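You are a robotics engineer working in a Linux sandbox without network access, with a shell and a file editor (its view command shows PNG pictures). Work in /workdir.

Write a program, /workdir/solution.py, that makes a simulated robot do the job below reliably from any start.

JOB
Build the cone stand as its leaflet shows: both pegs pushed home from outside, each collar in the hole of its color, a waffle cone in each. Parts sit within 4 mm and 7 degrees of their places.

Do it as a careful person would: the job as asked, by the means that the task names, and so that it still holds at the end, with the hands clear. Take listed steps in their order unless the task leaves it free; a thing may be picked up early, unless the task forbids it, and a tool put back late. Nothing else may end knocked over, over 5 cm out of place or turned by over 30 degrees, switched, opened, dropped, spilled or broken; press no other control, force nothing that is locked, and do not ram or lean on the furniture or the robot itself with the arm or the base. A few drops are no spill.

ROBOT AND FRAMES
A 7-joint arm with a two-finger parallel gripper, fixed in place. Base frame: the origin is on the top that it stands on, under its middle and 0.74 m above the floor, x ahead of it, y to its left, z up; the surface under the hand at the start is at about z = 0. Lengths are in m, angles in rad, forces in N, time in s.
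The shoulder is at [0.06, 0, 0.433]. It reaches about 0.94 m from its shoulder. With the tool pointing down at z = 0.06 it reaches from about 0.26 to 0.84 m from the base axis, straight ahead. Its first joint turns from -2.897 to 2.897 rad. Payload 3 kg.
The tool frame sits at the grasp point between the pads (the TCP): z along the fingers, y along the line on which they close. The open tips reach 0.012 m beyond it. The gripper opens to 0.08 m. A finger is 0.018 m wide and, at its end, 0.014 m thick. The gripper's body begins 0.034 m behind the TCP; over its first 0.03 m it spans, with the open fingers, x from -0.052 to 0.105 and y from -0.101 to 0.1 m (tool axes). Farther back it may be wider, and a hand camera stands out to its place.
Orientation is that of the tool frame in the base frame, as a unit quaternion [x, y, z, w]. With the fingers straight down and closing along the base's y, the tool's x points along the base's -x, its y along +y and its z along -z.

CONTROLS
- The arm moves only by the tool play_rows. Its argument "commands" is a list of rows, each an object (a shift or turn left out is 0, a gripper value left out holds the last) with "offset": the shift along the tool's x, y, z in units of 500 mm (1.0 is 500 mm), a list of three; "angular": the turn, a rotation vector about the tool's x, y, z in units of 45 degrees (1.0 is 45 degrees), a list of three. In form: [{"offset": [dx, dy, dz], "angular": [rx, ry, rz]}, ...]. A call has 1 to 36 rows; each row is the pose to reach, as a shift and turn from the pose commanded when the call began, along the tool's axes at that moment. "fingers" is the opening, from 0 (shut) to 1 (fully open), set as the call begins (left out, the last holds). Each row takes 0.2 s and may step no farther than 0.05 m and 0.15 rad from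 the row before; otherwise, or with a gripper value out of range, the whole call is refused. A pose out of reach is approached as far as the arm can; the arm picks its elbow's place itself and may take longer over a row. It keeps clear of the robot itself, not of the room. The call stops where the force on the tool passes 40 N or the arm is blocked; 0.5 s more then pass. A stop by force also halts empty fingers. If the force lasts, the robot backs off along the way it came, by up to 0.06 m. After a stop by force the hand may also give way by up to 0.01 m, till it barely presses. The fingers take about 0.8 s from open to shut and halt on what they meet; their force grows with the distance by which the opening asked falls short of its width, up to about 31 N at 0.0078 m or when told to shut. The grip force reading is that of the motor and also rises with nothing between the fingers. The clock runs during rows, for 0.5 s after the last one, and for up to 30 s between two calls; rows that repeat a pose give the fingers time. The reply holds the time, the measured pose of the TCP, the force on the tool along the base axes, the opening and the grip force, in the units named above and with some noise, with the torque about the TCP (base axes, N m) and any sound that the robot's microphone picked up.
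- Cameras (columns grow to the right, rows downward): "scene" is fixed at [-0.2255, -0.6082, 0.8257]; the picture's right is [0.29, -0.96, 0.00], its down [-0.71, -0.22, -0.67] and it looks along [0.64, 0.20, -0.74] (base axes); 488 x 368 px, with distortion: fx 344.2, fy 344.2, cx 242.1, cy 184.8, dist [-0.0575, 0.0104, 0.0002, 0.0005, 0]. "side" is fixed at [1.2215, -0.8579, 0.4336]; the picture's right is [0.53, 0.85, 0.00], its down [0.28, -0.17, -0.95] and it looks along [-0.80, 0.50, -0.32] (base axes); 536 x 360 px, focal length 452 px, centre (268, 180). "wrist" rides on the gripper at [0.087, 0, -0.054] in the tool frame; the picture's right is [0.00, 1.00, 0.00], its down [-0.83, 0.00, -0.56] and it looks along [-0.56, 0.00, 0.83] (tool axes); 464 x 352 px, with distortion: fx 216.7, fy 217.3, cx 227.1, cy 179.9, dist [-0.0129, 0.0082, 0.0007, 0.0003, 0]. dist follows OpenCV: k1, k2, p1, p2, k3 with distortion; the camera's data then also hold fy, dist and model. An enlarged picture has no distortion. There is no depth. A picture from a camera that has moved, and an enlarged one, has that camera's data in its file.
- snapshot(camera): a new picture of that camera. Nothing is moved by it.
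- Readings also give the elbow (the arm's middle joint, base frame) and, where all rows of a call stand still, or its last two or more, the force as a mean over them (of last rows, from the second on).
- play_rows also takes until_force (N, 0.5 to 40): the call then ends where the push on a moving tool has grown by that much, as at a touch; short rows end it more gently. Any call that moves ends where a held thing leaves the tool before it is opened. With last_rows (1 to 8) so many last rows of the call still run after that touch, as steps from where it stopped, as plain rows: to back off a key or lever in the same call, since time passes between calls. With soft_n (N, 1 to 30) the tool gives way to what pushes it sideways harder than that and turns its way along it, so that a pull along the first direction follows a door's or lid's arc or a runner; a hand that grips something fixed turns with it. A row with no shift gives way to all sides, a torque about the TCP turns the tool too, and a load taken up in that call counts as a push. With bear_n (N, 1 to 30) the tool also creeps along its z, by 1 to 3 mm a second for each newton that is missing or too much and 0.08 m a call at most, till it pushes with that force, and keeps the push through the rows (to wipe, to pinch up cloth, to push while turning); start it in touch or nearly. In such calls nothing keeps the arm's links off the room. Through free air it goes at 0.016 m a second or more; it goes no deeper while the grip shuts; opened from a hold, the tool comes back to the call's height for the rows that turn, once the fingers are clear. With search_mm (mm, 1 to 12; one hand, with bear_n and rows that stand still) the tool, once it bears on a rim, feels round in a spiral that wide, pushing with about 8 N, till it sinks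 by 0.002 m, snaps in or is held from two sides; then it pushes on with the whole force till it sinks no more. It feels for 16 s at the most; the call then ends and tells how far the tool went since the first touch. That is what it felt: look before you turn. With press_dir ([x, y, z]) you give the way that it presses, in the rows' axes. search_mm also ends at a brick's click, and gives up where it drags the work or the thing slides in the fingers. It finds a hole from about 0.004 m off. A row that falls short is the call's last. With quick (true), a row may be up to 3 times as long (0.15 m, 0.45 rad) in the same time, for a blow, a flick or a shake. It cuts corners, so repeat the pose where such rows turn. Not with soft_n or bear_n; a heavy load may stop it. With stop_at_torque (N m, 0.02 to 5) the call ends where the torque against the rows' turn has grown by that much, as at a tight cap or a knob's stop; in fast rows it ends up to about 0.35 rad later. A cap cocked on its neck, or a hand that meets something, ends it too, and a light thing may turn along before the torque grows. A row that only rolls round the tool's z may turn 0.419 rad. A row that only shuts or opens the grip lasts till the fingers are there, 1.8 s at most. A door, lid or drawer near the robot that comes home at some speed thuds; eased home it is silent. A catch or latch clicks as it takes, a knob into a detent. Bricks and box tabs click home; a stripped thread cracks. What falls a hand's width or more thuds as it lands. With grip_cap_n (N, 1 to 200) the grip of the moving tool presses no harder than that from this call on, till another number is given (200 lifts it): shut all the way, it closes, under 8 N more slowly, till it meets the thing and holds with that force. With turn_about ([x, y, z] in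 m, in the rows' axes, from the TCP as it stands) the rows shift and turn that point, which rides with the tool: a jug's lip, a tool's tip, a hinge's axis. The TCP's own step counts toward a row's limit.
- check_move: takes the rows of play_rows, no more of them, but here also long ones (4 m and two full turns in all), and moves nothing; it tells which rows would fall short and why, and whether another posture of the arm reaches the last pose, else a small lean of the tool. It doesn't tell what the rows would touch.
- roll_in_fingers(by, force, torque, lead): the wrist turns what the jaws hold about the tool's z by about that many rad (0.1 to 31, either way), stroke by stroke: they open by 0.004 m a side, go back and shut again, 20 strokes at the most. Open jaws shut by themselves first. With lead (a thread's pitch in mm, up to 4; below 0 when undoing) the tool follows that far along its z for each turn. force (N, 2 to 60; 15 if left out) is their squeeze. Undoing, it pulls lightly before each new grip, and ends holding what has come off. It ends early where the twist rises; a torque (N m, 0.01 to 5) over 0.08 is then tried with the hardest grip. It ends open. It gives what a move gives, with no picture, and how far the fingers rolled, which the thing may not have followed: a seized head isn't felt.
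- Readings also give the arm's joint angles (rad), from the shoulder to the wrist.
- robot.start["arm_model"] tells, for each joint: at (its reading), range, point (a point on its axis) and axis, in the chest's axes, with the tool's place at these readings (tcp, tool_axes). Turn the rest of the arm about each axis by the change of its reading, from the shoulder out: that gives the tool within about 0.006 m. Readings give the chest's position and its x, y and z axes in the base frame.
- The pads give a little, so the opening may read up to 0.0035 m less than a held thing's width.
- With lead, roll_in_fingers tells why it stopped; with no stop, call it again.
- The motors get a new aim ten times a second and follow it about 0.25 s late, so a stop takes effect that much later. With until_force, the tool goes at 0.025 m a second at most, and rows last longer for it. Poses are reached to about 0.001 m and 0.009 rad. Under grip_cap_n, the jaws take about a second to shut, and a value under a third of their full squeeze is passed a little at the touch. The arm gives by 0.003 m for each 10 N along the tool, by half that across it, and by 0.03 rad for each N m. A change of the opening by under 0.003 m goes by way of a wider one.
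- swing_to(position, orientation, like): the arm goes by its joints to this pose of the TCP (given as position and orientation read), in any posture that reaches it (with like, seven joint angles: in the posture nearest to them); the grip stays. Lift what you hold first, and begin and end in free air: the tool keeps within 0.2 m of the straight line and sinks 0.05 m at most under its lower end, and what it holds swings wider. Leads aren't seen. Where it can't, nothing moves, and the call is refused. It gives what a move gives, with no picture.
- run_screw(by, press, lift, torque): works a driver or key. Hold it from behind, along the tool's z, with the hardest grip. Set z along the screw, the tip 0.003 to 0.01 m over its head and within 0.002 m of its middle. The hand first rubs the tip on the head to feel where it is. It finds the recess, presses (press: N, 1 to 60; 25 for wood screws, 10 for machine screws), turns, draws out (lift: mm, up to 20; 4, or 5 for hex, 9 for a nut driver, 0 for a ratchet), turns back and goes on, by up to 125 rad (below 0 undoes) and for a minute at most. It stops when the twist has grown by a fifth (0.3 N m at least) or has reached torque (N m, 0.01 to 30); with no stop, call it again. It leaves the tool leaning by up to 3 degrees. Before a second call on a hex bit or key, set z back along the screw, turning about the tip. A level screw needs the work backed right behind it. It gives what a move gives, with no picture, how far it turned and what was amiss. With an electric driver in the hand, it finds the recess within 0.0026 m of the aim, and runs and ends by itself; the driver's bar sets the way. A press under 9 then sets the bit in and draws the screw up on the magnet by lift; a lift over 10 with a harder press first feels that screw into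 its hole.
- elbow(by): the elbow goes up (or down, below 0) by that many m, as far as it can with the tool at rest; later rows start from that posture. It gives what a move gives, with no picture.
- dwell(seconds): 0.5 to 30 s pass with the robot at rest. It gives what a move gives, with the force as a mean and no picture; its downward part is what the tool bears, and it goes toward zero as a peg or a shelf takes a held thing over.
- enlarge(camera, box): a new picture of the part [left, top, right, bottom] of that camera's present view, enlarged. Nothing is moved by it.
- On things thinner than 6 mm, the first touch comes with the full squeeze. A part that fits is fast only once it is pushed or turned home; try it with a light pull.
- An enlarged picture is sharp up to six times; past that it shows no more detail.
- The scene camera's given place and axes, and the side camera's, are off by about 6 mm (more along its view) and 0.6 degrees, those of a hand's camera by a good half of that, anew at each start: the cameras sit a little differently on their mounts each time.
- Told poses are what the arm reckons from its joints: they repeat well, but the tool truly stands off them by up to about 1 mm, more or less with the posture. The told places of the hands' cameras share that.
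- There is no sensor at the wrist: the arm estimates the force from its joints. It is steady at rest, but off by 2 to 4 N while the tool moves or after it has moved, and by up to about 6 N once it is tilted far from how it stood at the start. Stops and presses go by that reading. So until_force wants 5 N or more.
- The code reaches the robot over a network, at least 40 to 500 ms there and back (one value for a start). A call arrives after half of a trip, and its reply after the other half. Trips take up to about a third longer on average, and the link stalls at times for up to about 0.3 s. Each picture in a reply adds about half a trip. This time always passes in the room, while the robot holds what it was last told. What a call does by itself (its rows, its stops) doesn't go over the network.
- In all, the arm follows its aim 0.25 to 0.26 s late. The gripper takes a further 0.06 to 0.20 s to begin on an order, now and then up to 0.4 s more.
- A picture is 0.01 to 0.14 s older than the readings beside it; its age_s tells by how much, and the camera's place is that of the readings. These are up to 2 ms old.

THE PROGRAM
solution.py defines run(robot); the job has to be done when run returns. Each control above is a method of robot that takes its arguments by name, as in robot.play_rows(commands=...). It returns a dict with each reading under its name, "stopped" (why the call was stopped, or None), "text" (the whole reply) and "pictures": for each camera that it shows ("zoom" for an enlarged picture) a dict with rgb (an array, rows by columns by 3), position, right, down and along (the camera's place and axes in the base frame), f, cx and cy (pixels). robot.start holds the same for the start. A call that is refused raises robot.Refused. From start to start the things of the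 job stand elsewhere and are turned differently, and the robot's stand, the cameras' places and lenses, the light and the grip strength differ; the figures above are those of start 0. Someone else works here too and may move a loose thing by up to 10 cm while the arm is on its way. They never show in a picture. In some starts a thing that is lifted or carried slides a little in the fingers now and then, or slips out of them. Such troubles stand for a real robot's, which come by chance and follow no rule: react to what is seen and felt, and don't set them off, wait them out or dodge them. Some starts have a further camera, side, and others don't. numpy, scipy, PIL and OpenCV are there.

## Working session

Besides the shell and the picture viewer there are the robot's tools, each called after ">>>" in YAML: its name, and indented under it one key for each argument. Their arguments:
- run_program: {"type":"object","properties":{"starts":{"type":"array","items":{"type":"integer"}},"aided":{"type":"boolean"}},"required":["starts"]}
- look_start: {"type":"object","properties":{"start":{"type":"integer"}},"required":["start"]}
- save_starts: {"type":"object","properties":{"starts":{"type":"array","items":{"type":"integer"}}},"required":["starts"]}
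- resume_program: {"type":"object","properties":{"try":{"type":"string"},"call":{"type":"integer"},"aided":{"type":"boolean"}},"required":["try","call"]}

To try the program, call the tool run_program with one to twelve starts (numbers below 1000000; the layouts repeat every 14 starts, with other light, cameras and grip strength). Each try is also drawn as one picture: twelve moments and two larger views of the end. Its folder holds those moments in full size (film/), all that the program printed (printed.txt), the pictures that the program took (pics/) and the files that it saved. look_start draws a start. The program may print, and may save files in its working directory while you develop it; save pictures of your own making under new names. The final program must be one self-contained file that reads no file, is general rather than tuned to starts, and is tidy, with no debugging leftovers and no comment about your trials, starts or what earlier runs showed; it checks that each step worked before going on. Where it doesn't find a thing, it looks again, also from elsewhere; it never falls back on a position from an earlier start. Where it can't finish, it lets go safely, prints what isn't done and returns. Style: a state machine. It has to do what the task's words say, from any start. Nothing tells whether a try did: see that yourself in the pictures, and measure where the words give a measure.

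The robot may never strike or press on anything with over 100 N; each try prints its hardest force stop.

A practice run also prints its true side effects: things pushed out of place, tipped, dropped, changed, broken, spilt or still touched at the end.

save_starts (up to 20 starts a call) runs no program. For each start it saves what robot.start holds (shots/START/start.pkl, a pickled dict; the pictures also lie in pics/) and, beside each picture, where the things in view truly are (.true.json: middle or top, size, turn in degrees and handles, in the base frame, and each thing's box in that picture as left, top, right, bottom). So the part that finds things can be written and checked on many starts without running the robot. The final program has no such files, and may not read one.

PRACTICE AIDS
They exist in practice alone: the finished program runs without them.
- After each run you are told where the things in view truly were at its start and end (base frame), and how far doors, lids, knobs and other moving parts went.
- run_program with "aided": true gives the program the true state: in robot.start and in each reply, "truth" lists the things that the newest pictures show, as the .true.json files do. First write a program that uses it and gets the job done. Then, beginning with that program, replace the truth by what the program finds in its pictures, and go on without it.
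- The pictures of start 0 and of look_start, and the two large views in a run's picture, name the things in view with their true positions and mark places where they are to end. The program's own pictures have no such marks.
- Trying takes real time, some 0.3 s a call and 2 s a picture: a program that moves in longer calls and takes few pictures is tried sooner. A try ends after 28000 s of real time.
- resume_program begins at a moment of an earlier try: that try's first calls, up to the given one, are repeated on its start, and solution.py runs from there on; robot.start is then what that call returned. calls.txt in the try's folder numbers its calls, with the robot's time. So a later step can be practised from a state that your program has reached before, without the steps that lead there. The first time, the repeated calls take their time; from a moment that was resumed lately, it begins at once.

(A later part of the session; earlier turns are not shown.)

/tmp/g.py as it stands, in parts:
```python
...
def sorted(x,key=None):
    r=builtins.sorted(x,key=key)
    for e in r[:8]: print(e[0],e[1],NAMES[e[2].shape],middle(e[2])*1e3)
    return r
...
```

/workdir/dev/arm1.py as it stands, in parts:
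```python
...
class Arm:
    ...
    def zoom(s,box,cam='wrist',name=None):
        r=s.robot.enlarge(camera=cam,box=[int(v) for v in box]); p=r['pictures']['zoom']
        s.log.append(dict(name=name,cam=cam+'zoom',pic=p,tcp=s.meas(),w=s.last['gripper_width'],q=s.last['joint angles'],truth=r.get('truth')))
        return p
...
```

>>> run_program:
  starts: [56,57,58,59,60,61,62,63,64,65,66,67]
  aided: false

```text
start 56: the program ran to its end; ended at 1478 s after 572 calls; force stops 0; side effects: none; picture: runs/036_start56/film.png
truly, at the start (base frame, m): slate foot middle [0.467, -0.29, 0.012], turned 0.0 degrees; drip dish middle [0.097, -0.322, 0.021], turned 0.0 degrees; upright middle [0.057, -0.232, 0.076], turned 0.0 degrees; locking peg middle [0.059, -0.482, 0.019], turned 0.0 degrees; drip dish middle [0.097, -0.407, 0.021], turned 0.0 degrees; upright middle [0.112, -0.232, 0.076], turned 0.0 degrees; locking peg middle [0.125, -0.482, 0.019], turned 180.0 degrees; cone rack middle [0.222, -0.343, 0.022], turned 90.0 degrees; cone collar middle [0.704, -0.467, 0.019], turned 0.0 degrees; waffle cone middle [0.798, -0.467, 0.07], turned 0.0 degrees; cone collar middle [0.704, -0.383, 0.019], turned 0.0 degrees; waffle cone middle [0.798, -0.383, 0.07], turned 0.0 degrees; cone collar middle [0.704, -0.299, 0.019], turned 0.0 degrees; waffle cone middle [0.798, -0.299, 0.07], turned 0.0 degrees; cone collar middle [0.704, -0.215, 0.019], turned 0.0 degrees; waffle cone middle [0.798, -0.215, 0.07], turned 0.0 degrees
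truly, at the end (base frame, m): slate foot middle [0.467, -0.29, 0.012], turned 0.0 degrees; drip dish middle [0.406, -0.29, 0.027], turned 1.0 degrees; upright middle [0.607, -0.29, 0.071], turned 0.0 degrees; locking peg middle [0.609, -0.289, 0.123], turned -180.0 degrees; drip dish middle [0.528, -0.289, 0.027], turned -180.0 degrees; upright middle [0.327, -0.291, 0.071], turned 0.0 degrees; locking peg middle [0.325, -0.291, 0.123], turned 0.0 degrees; cone rack middle [0.468, -0.291, 0.11], turned 0.0 degrees; cone collar middle [0.437, -0.291, 0.115], turned -173.0 degrees; waffle cone middle [0.561, -0.291, 0.103], turned 97.0 degrees; cone collar middle [0.561, -0.291, 0.115], turned 7.0 degrees; waffle cone middle [0.5, -0.291, 0.103], turned 111.0 degrees; cone collar middle [0.375, -0.291, 0.115], turned -166.0 degrees; waffle cone middle [0.375, -0.291, 0.103], turned 33.0 degrees; cone collar middle [0.5, -0.291, 0.115], turned 22.0 degrees; waffle cone middle [0.437, -0.291, 0.103], turned -162.0 degrees
carry: the arm was stopped (stopped in row 13: the held thing left the tool; the commanded pose is now the measured one)
carry: the arm was stopped (stopped in row 14: the held thing left the tool; the commanded pose is now the measured one)
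carry: the arm was stopped (stopped in row 25: the held thing left the tool; the commanded pose is now the measured one)
carry: the arm was stopped (stopped in row 26: the held thing left the tool; the commanded pose is now the measured one)
The cone stand is built.

start 57: the program ran to its end; ended at 1273 s after 527 calls; force stops 0; side effects: none; picture: runs/036_start57/film.png
truly, at the start (base frame, m): slate foot middle [0.412, -0.293, 0.012], turned -5.0 degrees; drip dish middle [0.044, -0.325, 0.021], turned 3.0 degrees; upright middle [-0.001, -0.237, 0.076], turned 3.0 degrees; locking peg middle [0.015, -0.487, 0.019], turned 3.0 degrees; drip dish middle [0.049, -0.41, 0.021], turned 3.0 degrees; upright middle [0.054, -0.234, 0.076], turned 3.0 degrees; locking peg middle [0.082, -0.483, 0.019], turned -177.0 degrees; cone rack middle [0.17, -0.338, 0.022], turned 93.0 degrees; cone collar middle [0.654, -0.467, 0.019], turned 0.0 degrees; waffle cone middle [0.748, -0.467, 0.07], turned 0.0 degrees; cone collar middle [0.654, -0.383, 0.019], turned 0.0 degrees; waffle cone middle [0.748, -0.383, 0.07], turned 0.0 degrees; cone collar middle [0.654, -0.299, 0.019], turned 0.0 degrees; waffle cone middle [0.748, -0.299, 0.07], turned 0.0 degrees; cone collar middle [0.654, -0.215, 0.019], turned 0.0 degrees; waffle cone middle [0.748, -0.215, 0.07], turned 0.0 degrees
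truly, at the end (base frame, m): slate foot middle [0.412, -0.293, 0.012], turned -5.0 degrees; drip dish middle [0.351, -0.287, 0.027], turned -5.0 degrees; upright middle [0.552, -0.305, 0.071], turned -5.0 degrees; locking peg middle [0.554, -0.305, 0.123], turned 175.0 degrees; drip dish middle [0.474, -0.298, 0.027], turned 175.0 degrees; upright middle [0.273, -0.282, 0.071], turned -5.0 degrees; locking peg middle [0.27, -0.282, 0.123], turned -5.0 degrees; cone rack middle [0.412, -0.294, 0.11], turned -5.0 degrees; cone collar middle [0.382, -0.292, 0.115], turned -2.0 degrees; waffle cone middle [0.505, -0.301, 0.103], turned 97.0 degrees; cone collar middle [0.505, -0.301, 0.115], turned 18.0 degrees; waffle cone middle [0.443, -0.296, 0.103], turned 95.0 degrees; cone collar middle [0.32, -0.285, 0.115], turned 175.0 degrees; waffle cone middle [0.32, -0.285, 0.103], turned -166.0 degrees; cone collar middle [0.443, -0.296, 0.115], turned 18.0 degrees; waffle cone middle [0.382, -0.292, 0.103], turned -145.0 degrees
The cone stand is built.

start 58: the program ran to its end; ended at 1226 s after 524 calls; force stops 0; side effects: none; picture: runs/036_start58/film.png
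truly, at the start (base frame, m): slate foot middle [0.404, -0.312, 0.012], turned 4.0 degrees; drip dish middle [0.053, -0.318, 0.021], turned 0.0 degrees; upright middle [0.013, -0.228, 0.076], turned 0.0 degrees; locking peg middle [0.014, -0.478, 0.019], turned 0.0 degrees; drip dish middle [0.052, -0.403, 0.021], turned 0.0 degrees; upright middle [0.068, -0.228, 0.076], turned 0.0 degrees; locking peg middle [0.08, -0.478, 0.019], turned 180.0 degrees; cone rack middle [0.178, -0.339, 0.022], turned 90.0 degrees; cone collar middle [0.654, -0.467, 0.019], turned 0.0 degrees; waffle cone middle [0.748, -0.467, 0.07], turned 0.0 degrees; cone collar middle [0.654, -0.383, 0.019], turned 0.0 degrees; waffle cone middle [0.748, -0.383, 0.07], turned 0.0 degrees; cone collar middle [0.654, -0.299, 0.019], turned 0.0 degrees; waffle cone middle [0.748, -0.299, 0.07], turned 0.0 degrees; cone collar middle [0.654, -0.215, 0.019], turned 0.0 degrees; waffle cone middle [0.748, -0.215, 0.07], turned 0.0 degrees
truly, at the end (base frame, m): slate foot middle [0.404, -0.312, 0.012], turned 5.0 degrees; drip dish middle [0.342, -0.316, 0.027], turned 5.0 degrees; upright middle [0.544, -0.301, 0.071], turned 5.0 degrees; locking peg middle [0.546, -0.301, 0.123], turned -175.0 degrees; drip dish middle [0.465, -0.307, 0.027], turned -175.0 degrees; upright middle [0.265, -0.323, 0.071], turned 5.0 degrees; locking peg middle [0.262, -0.323, 0.123], turned 5.0 degrees; cone rack middle [0.404, -0.312, 0.11], turned 4.0 degrees; cone collar middle [0.372, -0.314, 0.115], turned 0.0 degrees; waffle cone middle [0.496, -0.305, 0.103], turned 132.0 degrees; cone collar middle [0.496, -0.305, 0.115], turned -3.0 degrees; waffle cone middle [0.372, -0.314, 0.103], turned 40.0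 degrees; cone collar middle [0.311, -0.319, 0.115], turned 89.0 degrees; waffle cone middle [0.312, -0.319, 0.103], turned 63.0 degrees; cone collar middle [0.434, -0.309, 0.115], turned 4.0 degrees; waffle cone middle [0.434, -0.309, 0.103], turned -153.0 degrees
The cone stand is built.

start 59: the program ran to its end; ended at 1477 s after 523 calls; force stops 0; side effects: none; picture: runs/036_start59/film.png
truly, at the start (base frame, m): slate foot middle [0.461, -0.31, 0.012], turned 6.0 degrees; drip dish middle [0.093, -0.315, 0.021], turned 2.0 degrees; upright middle [0.051, -0.226, 0.076], turned 2.0 degrees; locking peg middle [0.059, -0.476, 0.019], turned 2.0 degrees; drip dish middle [0.095, -0.4, 0.021], turned 2.0 degrees; upright middle [0.106, -0.225, 0.076], turned 2.0 degrees; locking peg middle [0.125, -0.474, 0.019], turned -178.0 degrees; cone rack middle [0.218, -0.332, 0.022], turned 92.0 degrees; cone collar middle [0.706, -0.462, 0.019], turned 0.0 degrees; waffle cone middle [0.8, -0.463, 0.07], turned 0.0 degrees; cone collar middle [0.706, -0.378, 0.019], turned 0.0 degrees; waffle cone middle [0.8, -0.379, 0.07], turned 0.0 degrees; cone collar middle [0.707, -0.294, 0.019], turned 0.0 degrees; waffle cone middle [0.801, -0.295, 0.07], turned 0.0 degrees; cone collar middle [0.708, -0.21, 0.019], turned 0.0 degrees; waffle cone middle [0.802, -0.211, 0.07], turned 0.0 degrees
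truly, at the end (base frame, m): slate foot middle [0.463, -0.31, 0.012], turned 6.0 degrees; drip dish middle [0.403, -0.316, 0.027], turned 6.0 degrees; upright middle [0.603, -0.296, 0.071], turned 6.0 degrees; locking peg middle [0.605, -0.295, 0.123], turned -174.0 degrees; drip dish middle [0.526, -0.303, 0.027], turned 6.0 degrees; upright middle [0.324, -0.324, 0.071], turned 6.0 degrees; locking peg middle [0.321, -0.324, 0.123], turned 5.0 degrees; cone rack middle [0.464, -0.31, 0.11], turned 6.0 degrees; cone collar middle [0.433, -0.313, 0.115], turned -15.0 degrees; waffle cone middle [0.556, -0.301, 0.103], turned 118.0 degrees; cone collar middle [0.556, -0.301, 0.115], turned 15.0 degrees; waffle cone middle [0.433, -0.313, 0.103], turned 119.0 degrees; cone collar middle [0.372, -0.319, 0.115], turned -151.0 degrees; waffle cone middle [0.372, -0.319, 0.103], turned 85.0 degrees; cone collar middle [0.495, -0.307, 0.115], turned 20.0 degrees; waffle cone middle [0.495, -0.307, 0.103], turned -168.0 degrees
The cone stand is built.

start 60: the program ran to its end; ended at 1224 s after 493 calls; force stops 0; side effects: none; picture: runs/036_start60/film.png
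truly, at the start (base frame, m): slate foot middle [0.408, -0.298, 0.012], turned 11.0 degrees; drip dish middle [0.047, -0.303, 0.021], turned 0.0 degrees; upright middle [0.007, -0.213, 0.076], turned 0.0 degrees; locking peg middle [0.008, -0.463, 0.019], turned 0.0 degrees; drip dish middle [0.046, -0.388, 0.021], turned 0.0 degrees; upright middle [0.062, -0.213, 0.076], turned 0.0 degrees; locking peg middle [0.074, -0.463, 0.019], turned 180.0 degrees; cone rack middle [0.171, -0.324, 0.022], turned 90.0 degrees; cone collar middle [0.654, -0.467, 0.019], turned 0.0 degrees; waffle cone middle [0.748, -0.467, 0.07], turned 0.0 degrees; cone collar middle [0.654, -0.383, 0.019], turned 0.0 degrees; waffle cone middle [0.748, -0.383, 0.07], turned 0.0 degrees; cone collar middle [0.654, -0.299, 0.019], turned 0.0 degrees; waffle cone middle [0.748, -0.299, 0.07], turned 0.0 degrees; cone collar middle [0.654, -0.215, 0.019], turned 0.0 degrees; waffle cone middle [0.748, -0.215, 0.07], turned 0.0 degrees
truly, at the end (base frame, m): slate foot middle [0.408, -0.298, 0.012], turned 11.0 degrees; drip dish middle [0.348, -0.309, 0.027], turned 11.0 degrees; upright middle [0.546, -0.271, 0.071], turned 11.0 degrees; locking peg middle [0.548, -0.271, 0.123], turned -169.0 degrees; drip dish middle [0.469, -0.286, 0.027], turned -169.0 degrees; upright middle [0.271, -0.326, 0.071], turned 11.0 degrees; locking peg middle [0.268, -0.326, 0.123], turned 10.0 degrees; cone rack middle [0.409, -0.299, 0.11], turned 11.0 degrees; cone collar middle [0.378, -0.306, 0.115], turned -11.0 degrees; waffle cone middle [0.501, -0.281, 0.103], turned 122.0 degrees; cone collar middle [0.501, -0.281, 0.115], turned 2.0 degrees; waffle cone middle [0.378, -0.306, 0.103], turned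 138.0 degrees; cone collar middle [0.318, -0.317, 0.115], turned -27.0 degrees; waffle cone middle [0.318, -0.317, 0.103], turned 112.0 degrees; cone collar middle [0.44, -0.293, 0.115], turned 109.0 degrees; waffle cone middle [0.44, -0.293, 0.103], turned -130.0 degrees
pick: the fingers did not close on the part for the right peg
The cone stand is built.

start 61: the program ran to its end; ended at 1351 s after 510 calls; force stops 0; side effects: none; picture: runs/036_start61/film.png
truly, at the start (base frame, m): slate foot middle [0.449, -0.309, 0.012], turned -6.0 degrees; drip dish middle [0.097, -0.322, 0.021], turned 0.0 degrees; upright middle [0.057, -0.232, 0.076], turned 0.0 degrees; locking peg middle [0.059, -0.482, 0.019], turned 0.0 degrees; drip dish middle [0.097, -0.407, 0.021], turned 0.0 degrees; upright middle [0.112, -0.232, 0.076], turned 0.0 degrees; locking peg middle [0.125, -0.482, 0.019], turned 180.0 degrees; cone rack middle [0.222, -0.343, 0.022], turned 90.0 degrees; cone collar middle [0.704, -0.467, 0.019], turned 0.0 degrees; waffle cone middle [0.798, -0.467, 0.07], turned 0.0 degrees; cone collar middle [0.704, -0.383, 0.019], turned 0.0 degrees; waffle cone middle [0.798, -0.383, 0.07], turned 0.0 degrees; cone collar middle [0.704, -0.299, 0.019], turned 0.0 degrees; waffle cone middle [0.798, -0.299, 0.07], turned 0.0 degrees; cone collar middle [0.704, -0.215, 0.019], turned 0.0 degrees; waffle cone middle [0.798, -0.215, 0.07], turned 0.0 degrees
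truly, at the end (base frame, m): slate foot middle [0.45, -0.309, 0.012], turned -6.0 degrees; drip dish middle [0.389, -0.301, 0.027], turned -6.0 degrees; upright middle [0.589, -0.324, 0.071], turned -6.0 degrees; locking peg middle [0.592, -0.325, 0.123], turned 174.0 degrees; drip dish middle [0.51, -0.315, 0.027], turned 174.0 degrees; upright middle [0.311, -0.294, 0.071], turned -6.0 degrees; locking peg middle [0.309, -0.293, 0.123], turned -6.0 degrees; cone rack middle [0.45, -0.31, 0.11], turned -6.0 degrees; cone collar middle [0.418, -0.306, 0.115], turned -10.0 degrees; waffle cone middle [0.543, -0.32, 0.103], turned 93.0 degrees; cone collar middle [0.543, -0.32, 0.115], turned 0.0 degrees; waffle cone middle [0.418, -0.306, 0.103], turned 91.0 degrees; cone collar middle [0.358, -0.3, 0.115], turned 10.0 degrees; waffle cone middle [0.358, -0.3, 0.103], turned 135.0 degrees; cone collar middle [0.48, -0.313, 0.115], turned 41.0 degrees; waffle cone middle [0.48, -0.313, 0.103], turned -163.0 degrees
The cone stand is built.

start 62: the program ran to its end; ended at 1544 s after 614 calls; force stops 0; side effects: none; picture: runs/036_start62/film.png
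truly, at the start (base frame, m): slate foot middle [0.448, -0.295, 0.012], turned -1.0 degrees; drip dish middle [0.097, -0.322, 0.021], turned 0.0 degrees; upright middle [0.057, -0.232, 0.076], turned 0.0 degrees; locking peg middle [0.059, -0.482, 0.019], turned 0.0 degrees; drip dish middle [0.097, -0.407, 0.021], turned 0.0 degrees; upright middle [0.112, -0.232, 0.076], turned 0.0 degrees; locking peg middle [0.125, -0.482, 0.019], turned 180.0 degrees; cone rack middle [0.222, -0.343, 0.022], turned 90.0 degrees; cone collar middle [0.704, -0.467, 0.019], turned 0.0 degrees; waffle cone middle [0.798, -0.467, 0.07], turned 0.0 degrees; cone collar middle [0.704, -0.383, 0.019], turned 0.0 degrees; waffle cone middle [0.798, -0.383, 0.07], turned 0.0 degrees; cone collar middle [0.704, -0.299, 0.019], turned 0.0 degrees; waffle cone middle [0.798, -0.299, 0.07], turned 0.0 degrees; cone collar middle [0.704, -0.215, 0.019], turned 0.0 degrees; waffle cone middle [0.798, -0.215, 0.07], turned 0.0 degrees
truly, at the end (base frame, m): slate foot middle [0.447, -0.295, 0.012], turned -1.0 degrees; drip dish middle [0.386, -0.294, 0.027], turned -1.0 degrees; upright middle [0.587, -0.297, 0.071], turned -1.0 degrees; locking peg middle [0.589, -0.297, 0.123], turned 179.0 degrees; drip dish middle [0.508, -0.295, 0.027], turned -1.0 degrees; upright middle [0.307, -0.293, 0.071], turned -1.0 degrees; locking peg middle [0.305, -0.292, 0.123], turned -1.0 degrees; cone rack middle [0.447, -0.295, 0.11], turned -1.0 degrees; cone collar middle [0.416, -0.296, 0.115], turned 157.0 degrees; waffle cone middle [0.54, -0.297, 0.103], turned 97.0 degrees; cone collar middle [0.54, -0.297, 0.115], turned -8.0 degrees; waffle cone middle [0.478, -0.296, 0.103], turned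 129.0 degrees; cone collar middle [0.353, -0.293, 0.115], turned -42.0 degrees; waffle cone middle [0.353, -0.293, 0.103], turned 110.0 degrees; cone collar middle [0.478, -0.296, 0.115], turned 5.0 degrees; waffle cone middle [0.416, -0.296, 0.103], turned -112.0 degrees
carry: the arm was stopped (stopped in row 8: the held thing left the tool; the commanded pose is now the measured one)
carry: the arm was stopped (stopped in row 21: the held thing left the tool; the commanded pose is now the measured one)
lift: the part for the cone in the pink collar did not come along
The cone stand is built.

start 63: the program ran to its end; ended at 1442 s after 543 calls; force stops 0; side effects: none; picture: runs/036_start63/film.png
truly, at the start (base frame, m): slate foot middle [0.465, -0.334, 0.012], turned 3.0 degrees; drip dish middle [0.1, -0.304, 0.021], turned -5.0 degrees; upright middle [0.068, -0.21, 0.076], turned -5.0 degrees; locking peg middle [0.048, -0.46, 0.019], turned -5.0 degrees; drip dish middle [0.093, -0.388, 0.021], turned -5.0 degrees; upright middle [0.122, -0.215, 0.076], turned -5.0 degrees; locking peg middle [0.114, -0.465, 0.019], turned 175.0 degrees; cone rack middle [0.223, -0.335, 0.022], turned 85.0 degrees; cone collar middle [0.704, -0.467, 0.019], turned 0.0 degrees; waffle cone middle [0.798, -0.467, 0.07], turned 0.0 degrees; cone collar middle [0.704, -0.383, 0.019], turned 0.0 degrees; waffle cone middle [0.798, -0.383, 0.07], turned 0.0 degrees; cone collar middle [0.704, -0.299, 0.019], turned 0.0 degrees; waffle cone middle [0.798, -0.299, 0.07], turned 0.0 degrees; cone collar middle [0.704, -0.215, 0.019], turned 0.0 degrees; waffle cone middle [0.798, -0.215, 0.07], turned 0.0 degrees
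truly, at the end (base frame, m): slate foot middle [0.465, -0.334, 0.012], turned 4.0 degrees; drip dish middle [0.404, -0.337, 0.027], turned 4.0 degrees; upright middle [0.604, -0.324, 0.071], turned 4.0 degrees; locking peg middle [0.606, -0.325, 0.123], turned -176.0 degrees; drip dish middle [0.526, -0.33, 0.027], turned -176.0 degrees; upright middle [0.325, -0.343, 0.071], turned 4.0 degrees; locking peg middle [0.322, -0.344, 0.123], turned 4.0 degrees; cone rack middle [0.465, -0.334, 0.11], turned 4.0 degrees; cone collar middle [0.434, -0.336, 0.115], turned -19.0 degrees; waffle cone middle [0.558, -0.327, 0.103], turned 117.0 degrees; cone collar middle [0.558, -0.327, 0.115], turned 16.0 degrees; waffle cone middle [0.371, -0.339, 0.103], turned 107.0 degrees; cone collar middle [0.371, -0.339, 0.115], turned 27.0 degrees; waffle cone middle [0.434, -0.336, 0.103], turned -173.0 degrees; cone collar middle [0.495, -0.331, 0.115], turned -11.0 degrees; waffle cone middle [0.495, -0.331, 0.103], turned 120.0 degrees
carry: the arm was stopped (stopped in row 7: the held thing left the tool; the commanded pose is now the measured one)
align: the way is not free (stopped in row 9: the held thing left the tool; the commanded pose is now the measured one)
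The cone stand is built.

start 64: the program ran to its end; ended at 1267 s after 502 calls; force stops 0; side effects: none; picture: runs/036_start64/film.png
truly, at the start (base frame, m): slate foot middle [0.446, -0.307, 0.012], turned -3.0 degrees; drip dish middle [0.097, -0.322, 0.021], turned 0.0 degrees; upright middle [0.057, -0.232, 0.076], turned 0.0 degrees; locking peg middle [0.059, -0.482, 0.019], turned 0.0 degrees; drip dish middle [0.097, -0.407, 0.021], turned 0.0 degrees; upright middle [0.112, -0.232, 0.076], turned 0.0 degrees; locking peg middle [0.125, -0.482, 0.019], turned 180.0 degrees; cone rack middle [0.222, -0.343, 0.022], turned 90.0 degrees; cone collar middle [0.704, -0.467, 0.019], turned 0.0 degrees; waffle cone middle [0.798, -0.467, 0.07], turned 0.0 degrees; cone collar middle [0.704, -0.383, 0.019], turned 0.0 degrees; waffle cone middle [0.798, -0.383, 0.07], turned 0.0 degrees; cone collar middle [0.704, -0.299, 0.019], turned 0.0 degrees; waffle cone middle [0.798, -0.299, 0.07], turned 0.0 degrees; cone collar middle [0.704, -0.215, 0.019], turned 0.0 degrees; waffle cone middle [0.798, -0.215, 0.07], turned 0.0 degrees
truly, at the end (base frame, m): slate foot middle [0.446, -0.307, 0.012], turned -3.0 degrees; drip dish middle [0.383, -0.304, 0.027], turned -2.0 degrees; upright middle [0.585, -0.314, 0.071], turned -3.0 degrees; locking peg middle [0.589, -0.315, 0.123], turned 176.0 degrees; drip dish middle [0.507, -0.31, 0.027], turned 178.0 degrees; upright middle [0.306, -0.301, 0.071], turned -3.0 degrees; locking peg middle [0.303, -0.301, 0.123], turned -2.0 degrees; cone rack middle [0.446, -0.308, 0.11], turned -3.0 degrees; cone collar middle [0.415, -0.308, 0.115], turned -10.0 degrees; waffle cone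 middle [0.539, -0.313, 0.103], turned 96.0 degrees; cone collar middle [0.539, -0.313, 0.115], turned 2.0 degrees; waffle cone middle [0.415, -0.308, 0.103], turned 67.0 degrees; cone collar middle [0.353, -0.305, 0.115], turned -160.0 degrees; waffle cone middle [0.353, -0.305, 0.103], turned 53.0 degrees; cone collar middle [0.477, -0.309, 0.115], turned 46.0 degrees; waffle cone middle [0.477, -0.309, 0.103], turned -118.0 degrees
pick: the way is not free (None)
The cone stand is built.

start 65: the program ran to its end; ended at 1355 s after 539 calls; force stops 0; side effects: none; picture: runs/036_start65/film.png
truly, at the start (base frame, m): slate foot middle [0.467, -0.324, 0.012], turned -5.0 degrees; drip dish middle [0.093, -0.315, 0.021], turned 0.0 degrees; upright middle [0.053, -0.225, 0.076], turned 0.0 degrees; locking peg middle [0.055, -0.475, 0.019], turned 0.0 degrees; drip dish middle [0.093, -0.4, 0.021], turned 0.0 degrees; upright middle [0.108, -0.225, 0.076], turned 0.0 degrees; locking peg middle [0.122, -0.475, 0.019], turned -180.0 degrees; cone rack middle [0.218, -0.335, 0.022], turned 90.0 degrees; cone collar middle [0.704, -0.467, 0.019], turned 0.0 degrees; waffle cone middle [0.798, -0.467, 0.07], turned 0.0 degrees; cone collar middle [0.704, -0.383, 0.019], turned 0.0 degrees; waffle cone middle [0.798, -0.383, 0.07], turned 0.0 degrees; cone collar middle [0.704, -0.299, 0.019], turned 0.0 degrees; waffle cone middle [0.798, -0.299, 0.07], turned 0.0 degrees; cone collar middle [0.704, -0.215, 0.019], turned 0.0 degrees; waffle cone middle [0.798, -0.215, 0.07], turned 0.0 degrees
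truly, at the end (base frame, m): slate foot middle [0.467, -0.324, 0.012], turned -5.0 degrees; drip dish middle [0.405, -0.319, 0.027], turned -5.0 degrees; upright middle [0.607, -0.335, 0.071], turned -5.0 degrees; locking peg middle [0.609, -0.334, 0.123], turned 175.0 degrees; drip dish middle [0.529, -0.33, 0.027], turned 175.0 degrees; upright middle [0.328, -0.313, 0.071], turned -4.0 degrees; locking peg middle [0.325, -0.312, 0.123], turned -4.0 degrees; cone rack middle [0.468, -0.323, 0.11], turned -4.0 degrees; cone collar middle [0.436, -0.321, 0.115], turned -5.0 degrees; waffle cone middle [0.56, -0.331, 0.103], turned 63.0 degrees; cone collar middle [0.56, -0.331, 0.115], turned 0.0 degrees; waffle cone middle [0.436, -0.321, 0.103], turned 109.0 degrees; cone collar middle [0.375, -0.316, 0.115], turned -27.0 degrees; waffle cone middle [0.375, -0.316, 0.103], turned 115.0 degrees; cone collar middle [0.499, -0.325, 0.115], turned 37.0 degrees; waffle cone middle [0.499, -0.324, 0.103], turned -161.0 degrees
The cone stand is built.

start 66: the program ran to its end; ended at 1381 s after 530 calls; force stops 0; side effects: none; picture: runs/036_start66/film.png
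truly, at the start (base frame, m): slate foot middle [0.408, -0.335, 0.012], turned -5.0 degrees; drip dish middle [0.047, -0.322, 0.021], turned 0.0 degrees; upright middle [0.007, -0.232, 0.076], turned 0.0 degrees; locking peg middle [0.009, -0.482, 0.019], turned 0.0 degrees; drip dish middle [0.047, -0.407, 0.021], turned 0.0 degrees; upright middle [0.062, -0.232, 0.076], turned 0.0 degrees; locking peg middle [0.075, -0.482, 0.019], turned 180.0 degrees; cone rack middle [0.172, -0.343, 0.022], turned 90.0 degrees; cone collar middle [0.654, -0.467, 0.019], turned 0.0 degrees; waffle cone middle [0.748, -0.467, 0.07], turned 0.0 degrees; cone collar middle [0.654, -0.383, 0.019], turned 0.0 degrees; waffle cone middle [0.748, -0.383, 0.07], turned 0.0 degrees; cone collar middle [0.654, -0.299, 0.019], turned 0.0 degrees; waffle cone middle [0.748, -0.299, 0.07], turned 0.0 degrees; cone collar middle [0.654, -0.215, 0.019], turned 0.0 degrees; waffle cone middle [0.748, -0.215, 0.07], turned 0.0 degrees
truly, at the end (base frame, m): slate foot middle [0.408, -0.335, 0.012], turned -5.0 degrees; drip dish middle [0.346, -0.33, 0.027], turned -4.0 degrees; upright middle [0.548, -0.346, 0.071], turned -5.0 degrees; locking peg middle [0.551, -0.346, 0.123], turned 176.0 degrees; drip dish middle [0.47, -0.341, 0.027], turned 175.0 degrees; upright middle [0.269, -0.324, 0.071], turned -4.0 degrees; locking peg middle [0.266, -0.323, 0.123], turned -4.0 degrees; cone rack middle [0.408, -0.334, 0.11], turned -4.0 degrees; cone collar middle [0.378, -0.331, 0.115], turned -3.0 degrees; waffle cone middle [0.502, -0.342, 0.103], turned 96.0 degrees; cone collar middle [0.502, -0.342, 0.115], turned -25.0 degrees; waffle cone middle [0.378, -0.331, 0.103], turned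 113.0 degrees; cone collar middle [0.315, -0.327, 0.115], turned 2.0 degrees; waffle cone middle [0.315, -0.327, 0.103], turned 29.0 degrees; cone collar middle [0.44, -0.336, 0.115], turned -3.0 degrees; waffle cone middle [0.44, -0.336, 0.103], turned -144.0 degrees
carry: the arm was stopped (stopped in row 20: the held thing left the tool; the commanded pose is now the measured one)
The cone stand is built.

start 67: the program ran to its end; ended at 1231 s after 503 calls; force stops 0; side effects: none; picture: runs/036_start67/film.png
truly, at the start (base frame, m): slate foot middle [0.416, -0.334, 0.012], turned 1.0 degrees; drip dish middle [0.047, -0.322, 0.021], turned 0.0 degrees; upright middle [0.007, -0.232, 0.076], turned 0.0 degrees; locking peg middle [0.009, -0.482, 0.019], turned 0.0 degrees; drip dish middle [0.047, -0.407, 0.021], turned 0.0 degrees; upright middle [0.062, -0.232, 0.076], turned 0.0 degrees; locking peg middle [0.075, -0.482, 0.019], turned 180.0 degrees; cone rack middle [0.172, -0.343, 0.022], turned 90.0 degrees; cone collar middle [0.654, -0.467, 0.019], turned 0.0 degrees; waffle cone middle [0.748, -0.467, 0.07], turned 0.0 degrees; cone collar middle [0.654, -0.383, 0.019], turned 0.0 degrees; waffle cone middle [0.748, -0.383, 0.07], turned 0.0 degrees; cone collar middle [0.654, -0.299, 0.019], turned 0.0 degrees; waffle cone middle [0.748, -0.299, 0.07], turned 0.0 degrees; cone collar middle [0.654, -0.215, 0.019], turned 0.0 degrees; waffle cone middle [0.748, -0.215, 0.07], turned 0.0 degrees
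truly, at the end (base frame, m): slate foot middle [0.416, -0.334, 0.012], turned 1.0 degrees; drip dish middle [0.354, -0.335, 0.027], turned 1.0 degrees; upright middle [0.555, -0.332, 0.071], turned 1.0 degrees; locking peg middle [0.558, -0.332, 0.123], turned -179.0 degrees; drip dish middle [0.478, -0.334, 0.027], turned -179.0 degrees; upright middle [0.276, -0.338, 0.071], turned 1.0 degrees; locking peg middle [0.273, -0.338, 0.123], turned 1.0 degrees; cone rack middle [0.415, -0.334, 0.11], turned 1.0 degrees; cone collar middle [0.385, -0.336, 0.115], turned -3.0 degrees; waffle cone middle [0.509, -0.332, 0.103], turned 99.0 degrees; cone collar middle [0.509, -0.332, 0.115], turned -19.0 degrees; waffle cone middle [0.385, -0.336, 0.103], turned 83.0 degrees; cone collar middle [0.323, -0.337, 0.115], turned 7.0 degrees; waffle cone middle [0.323, -0.337, 0.103], turned 86.0 degrees; cone collar middle [0.447, -0.333, 0.115], turned 18.0 degrees; waffle cone middle [0.447, -0.333, 0.103], turned -128.0 degrees
The cone stand is built.
```

```bash
cd /workdir; cat > tmp/chk.py <<'EOF'
import numpy as np
# start: foot, dishes(2), uprights(2), pegs(2), rack, collars(4), cones(4); x y in mm
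D={56:"467 -290 0|406 -290 528 -289|607 -290 327 -291|609 -289 325 -291|468 -291|437 -291 561 -291 375 -291 500 -291|561 -291 500 -291 375 -291 437 -291",
57:"412 -293 -5|351 -287 474 -298|552 -305 273 -282|554 -305 270 -282|412 -294|382 -292 505 -301 320 -285 443 -296|505 -301 443 -296 320 -285 382 -292",
58:"404 -312 4.6|342 -316 465 -307|544 -301 265 -323|546 -301 262 -323|404 -312|372 -314 496 -305 311 -319 434 -309|496 -305 372 -314 312 -319 434 -309",
59:"463 -310 6|403 -316 526 -303|603 -296 324 -324|605 -295 321 -324|464 -310|433 -313 556 -301 372 -319 495 -307|556 -301 433 -313 372 -319 495 -307",
60:"408 -298 11|348 -309 469 -286|546 -271 271 -326|548 -271 268 -326|409 -299|378 -306 501 -281 318 -317 440 -293|501 -281 378 -306 318 -317 440 -293",
61:"450 -309 -6|389 -301 510 -315|589 -324 311 -294|592 -325 309 -293|450 -310|418 -306 543 -320 358 -300 480 -313|543 -320 418 -306 358 -300 480 -313",
62:"447 -295 -1|386 -294 508 -295|587 -297 307 -293|589 -297 305 -292|447 -295|416 -296 540 -297 353 -293 478 -296|540 -297 478 -296 353 -293 416 -296",
63:"465 -334 4|404 -337 526 -330|604 -324 325 -343|606 -325 322 -344|465 -334|434 -336 558 -327 371 -339 495 -331|558 -327 371 -339 434 -336 495 -331",
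64:"446 -307 -3|383 -304 507 -310|585 -314 306 -301|589 -315 303 -301|446 -308|415 -308 539 -313 353 -305 477 -309|539 -313 415 -308 353 -305 477 -309",
65:"467 -324 -4.6|405 -319 529 -330|607 -335 328 -313|609 -334 325 -312|468 -323|436 -321 560 -331 375 -316 499 -325|560 -331 436 -321 375 -316 499 -324",
66:"408 -335 -4.6|346 -330 470 -341|548 -346 269 -324|551 -346 266 -323|408 -334|378 -331 502 -342 315 -327 440 -336|502 -342 378 -331 315 -327 440 -336",
67:"416 -334 1|354 -335 478 -334|555 -332 276 -338|558 -332 273 -338|415 -334|385 -336 509 -332 323 -337 447 -333|509 -332 385 -336 323 -337 447 -333"}
X=[(-62,62),(-140,140),(-142,142),(0,),(-93,-31,31,93),(-93,-31,31,93)]
for s,t in D.items():
    g=[np.array(p.split(),float) for p in t.split('|')]; a=np.radians(g[0][2]); R=np.array([[np.cos(a),-np.sin(a)],[np.sin(a),np.cos(a)]]); out=[]
    for n,p,x in zip('dish upr peg rack collar cone'.split(),g[1:],X):
        l=(p.reshape(-1,2)-g[0][:2])@R; l=l[l[:,0].argsort()]; out.append('%s %.1f'%(n,np.hypot(l[:,0]-x,l[:,1]).max()))
    print(s,*out)
EOF
python3 tmp/chk.py; python3 - <<'EOF'
import cv2,glob,numpy as np
ims=[]
for s in range(56,68):
    f=sorted(glob.glob(f'/workdir/runs/036_start{s}/pics/*.png'))
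    z=[x for x in f if 'zoom' in x]; im=cv2.imread(z[-1]); im=cv2.resize(im,(464,352)); cv2.putText(im,str(s),(5,22),0,0.8,(0,255,255),2); ims.append(im)
cv2.imwrite('/workdir/tmp/a.png',np.vstack([np.hstack(ims[i:i+3]) for i in range(0,12,3)]))
print(f[-4:]); print(sorted(glob.glob('/workdir/runs/036_start67/film/*'))[-4:])
EOF
```

```text
56 dish 1.4 upr 1.0 peg 1.0 rack 1.4 collar 2.2 cone 2.2
57 dish 1.0 upr 1.3 peg 1.5 rack 1.0 collar 1.9 cone 1.9
58 dish 1.0 upr 0.6 peg 0.6 rack 0.0 collar 1.2 cone 1.2
59 dish 1.7 upr 1.0 peg 1.1 rack 1.0 collar 1.7 cone 1.7
60 dish 1.2 upr 1.4 peg 1.1 rack 1.4 collar 2.1 cone 2.1
61 dish 1.7 upr 0.4 peg 1.4 rack 1.0 collar 1.4 cone 1.4
62 dish 1.5 upr 0.4 peg 0.5 rack 0.0 collar 1.5 cone 1.5
63 dish 1.6 upr 0.8 peg 1.3 rack 0.0 collar 1.9 cone 1.9
64 dish 1.1 upr 1.3 peg 1.9 rack 1.0 collar 2.9 cone 2.9
65 dish 1.0 upr 0.6 peg 1.5 rack 1.4 collar 1.8 cone 2.7
66 dish 1.0 upr 0.6 peg 1.5 rack 1.0 collar 1.8 cone 1.8
67 dish 1.1 upr 1.6 peg 1.8 rack 1.0 collar 1.5 cone 1.5
['/workdir/runs/036_start67/pics/547_zoom.png', '/workdir/runs/036_start67/pics/549_zoom.png', '/workdir/runs/036_start67/pics/551_zoom.png', '/workdir/runs/036_start67/pics/553_zoom.png']
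['/workdir/runs/036_start67/film/08_656s.png', '/workdir/runs/036_start67/film/09_909s.png', '/workdir/runs/036_start67/film/10_1065s.png', '/workdir/runs/036_start67/film/11_1231s.png']
```

View /workdir/tmp/a.png

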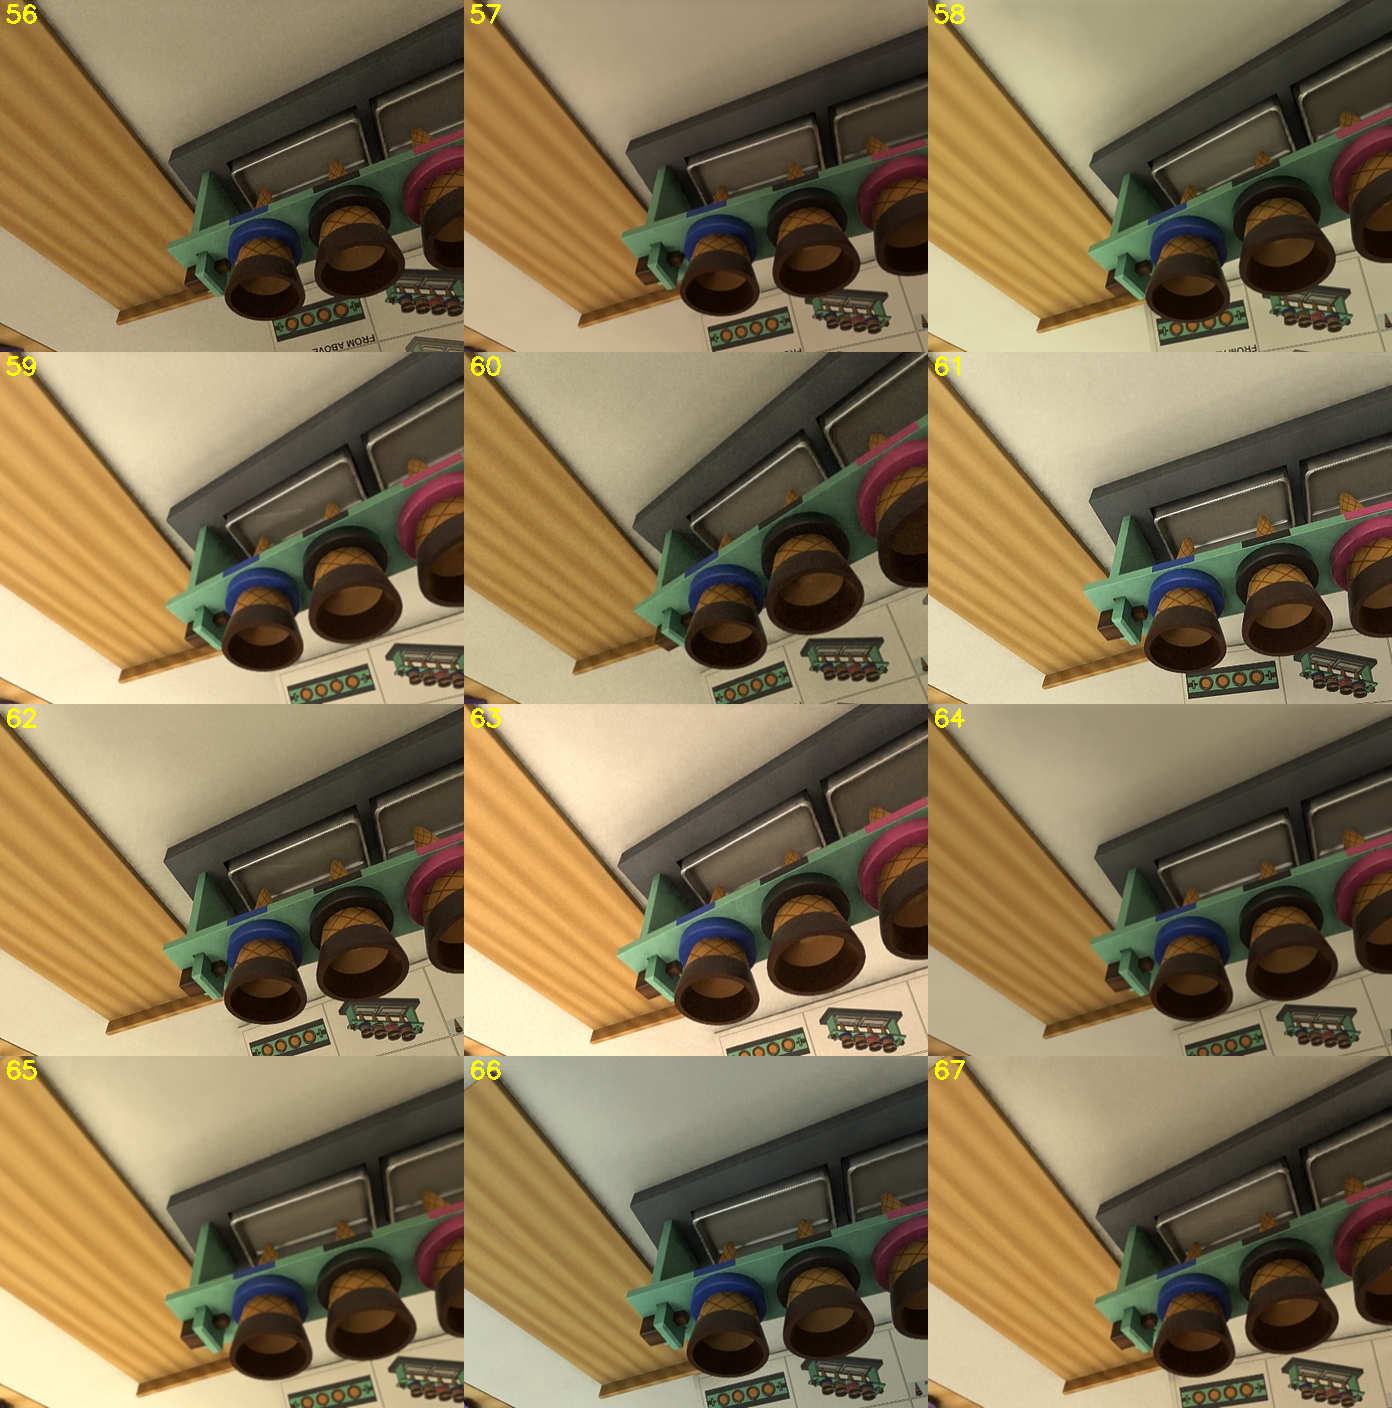

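```bash
cd /workdir; python3 - <<'EOF'
import cv2,glob,numpy as np
ims=[]
for s in range(56,68):
    z=sorted(glob.glob(f'/workdir/runs/036_start{s}/pics/*zoom.png')); im=cv2.resize(cv2.imread(z[-4]),(464,352)); cv2.putText(im,str(s),(5,22),0,0.8,(0,255,255),2); ims.append(im)
cv2.imwrite('/workdir/tmp/a.png',np.vstack([np.hstack(ims[i:i+3]) for i in range(0,12,3)]))
EOF
cmp solution.py runs/036_start67/solution.py && echo same; grep -n -i "start [0-9]\|trial\|debug\|earlier run\|TODO" solution.py; grep -n "print(" solution.py; grep -n -i "thud\|sound" runs/036_start*/calls.txt | head -5; head -3 runs/036_start64/calls.txt | cut -c1-200
```

```text
same
1533:                print(f'{state.__name__}: {trouble}')
1536:        print('Not done: ' + ', '.join(undone) if undone else 'The cone stand is built.')
1695:        print('Something cannot be found.')
1765:        print(f'There is no way to grip the {slot.name}.')
1 3.1 s play_rows
2 3.3 s enlarge
3 10.3 s play_rows
```

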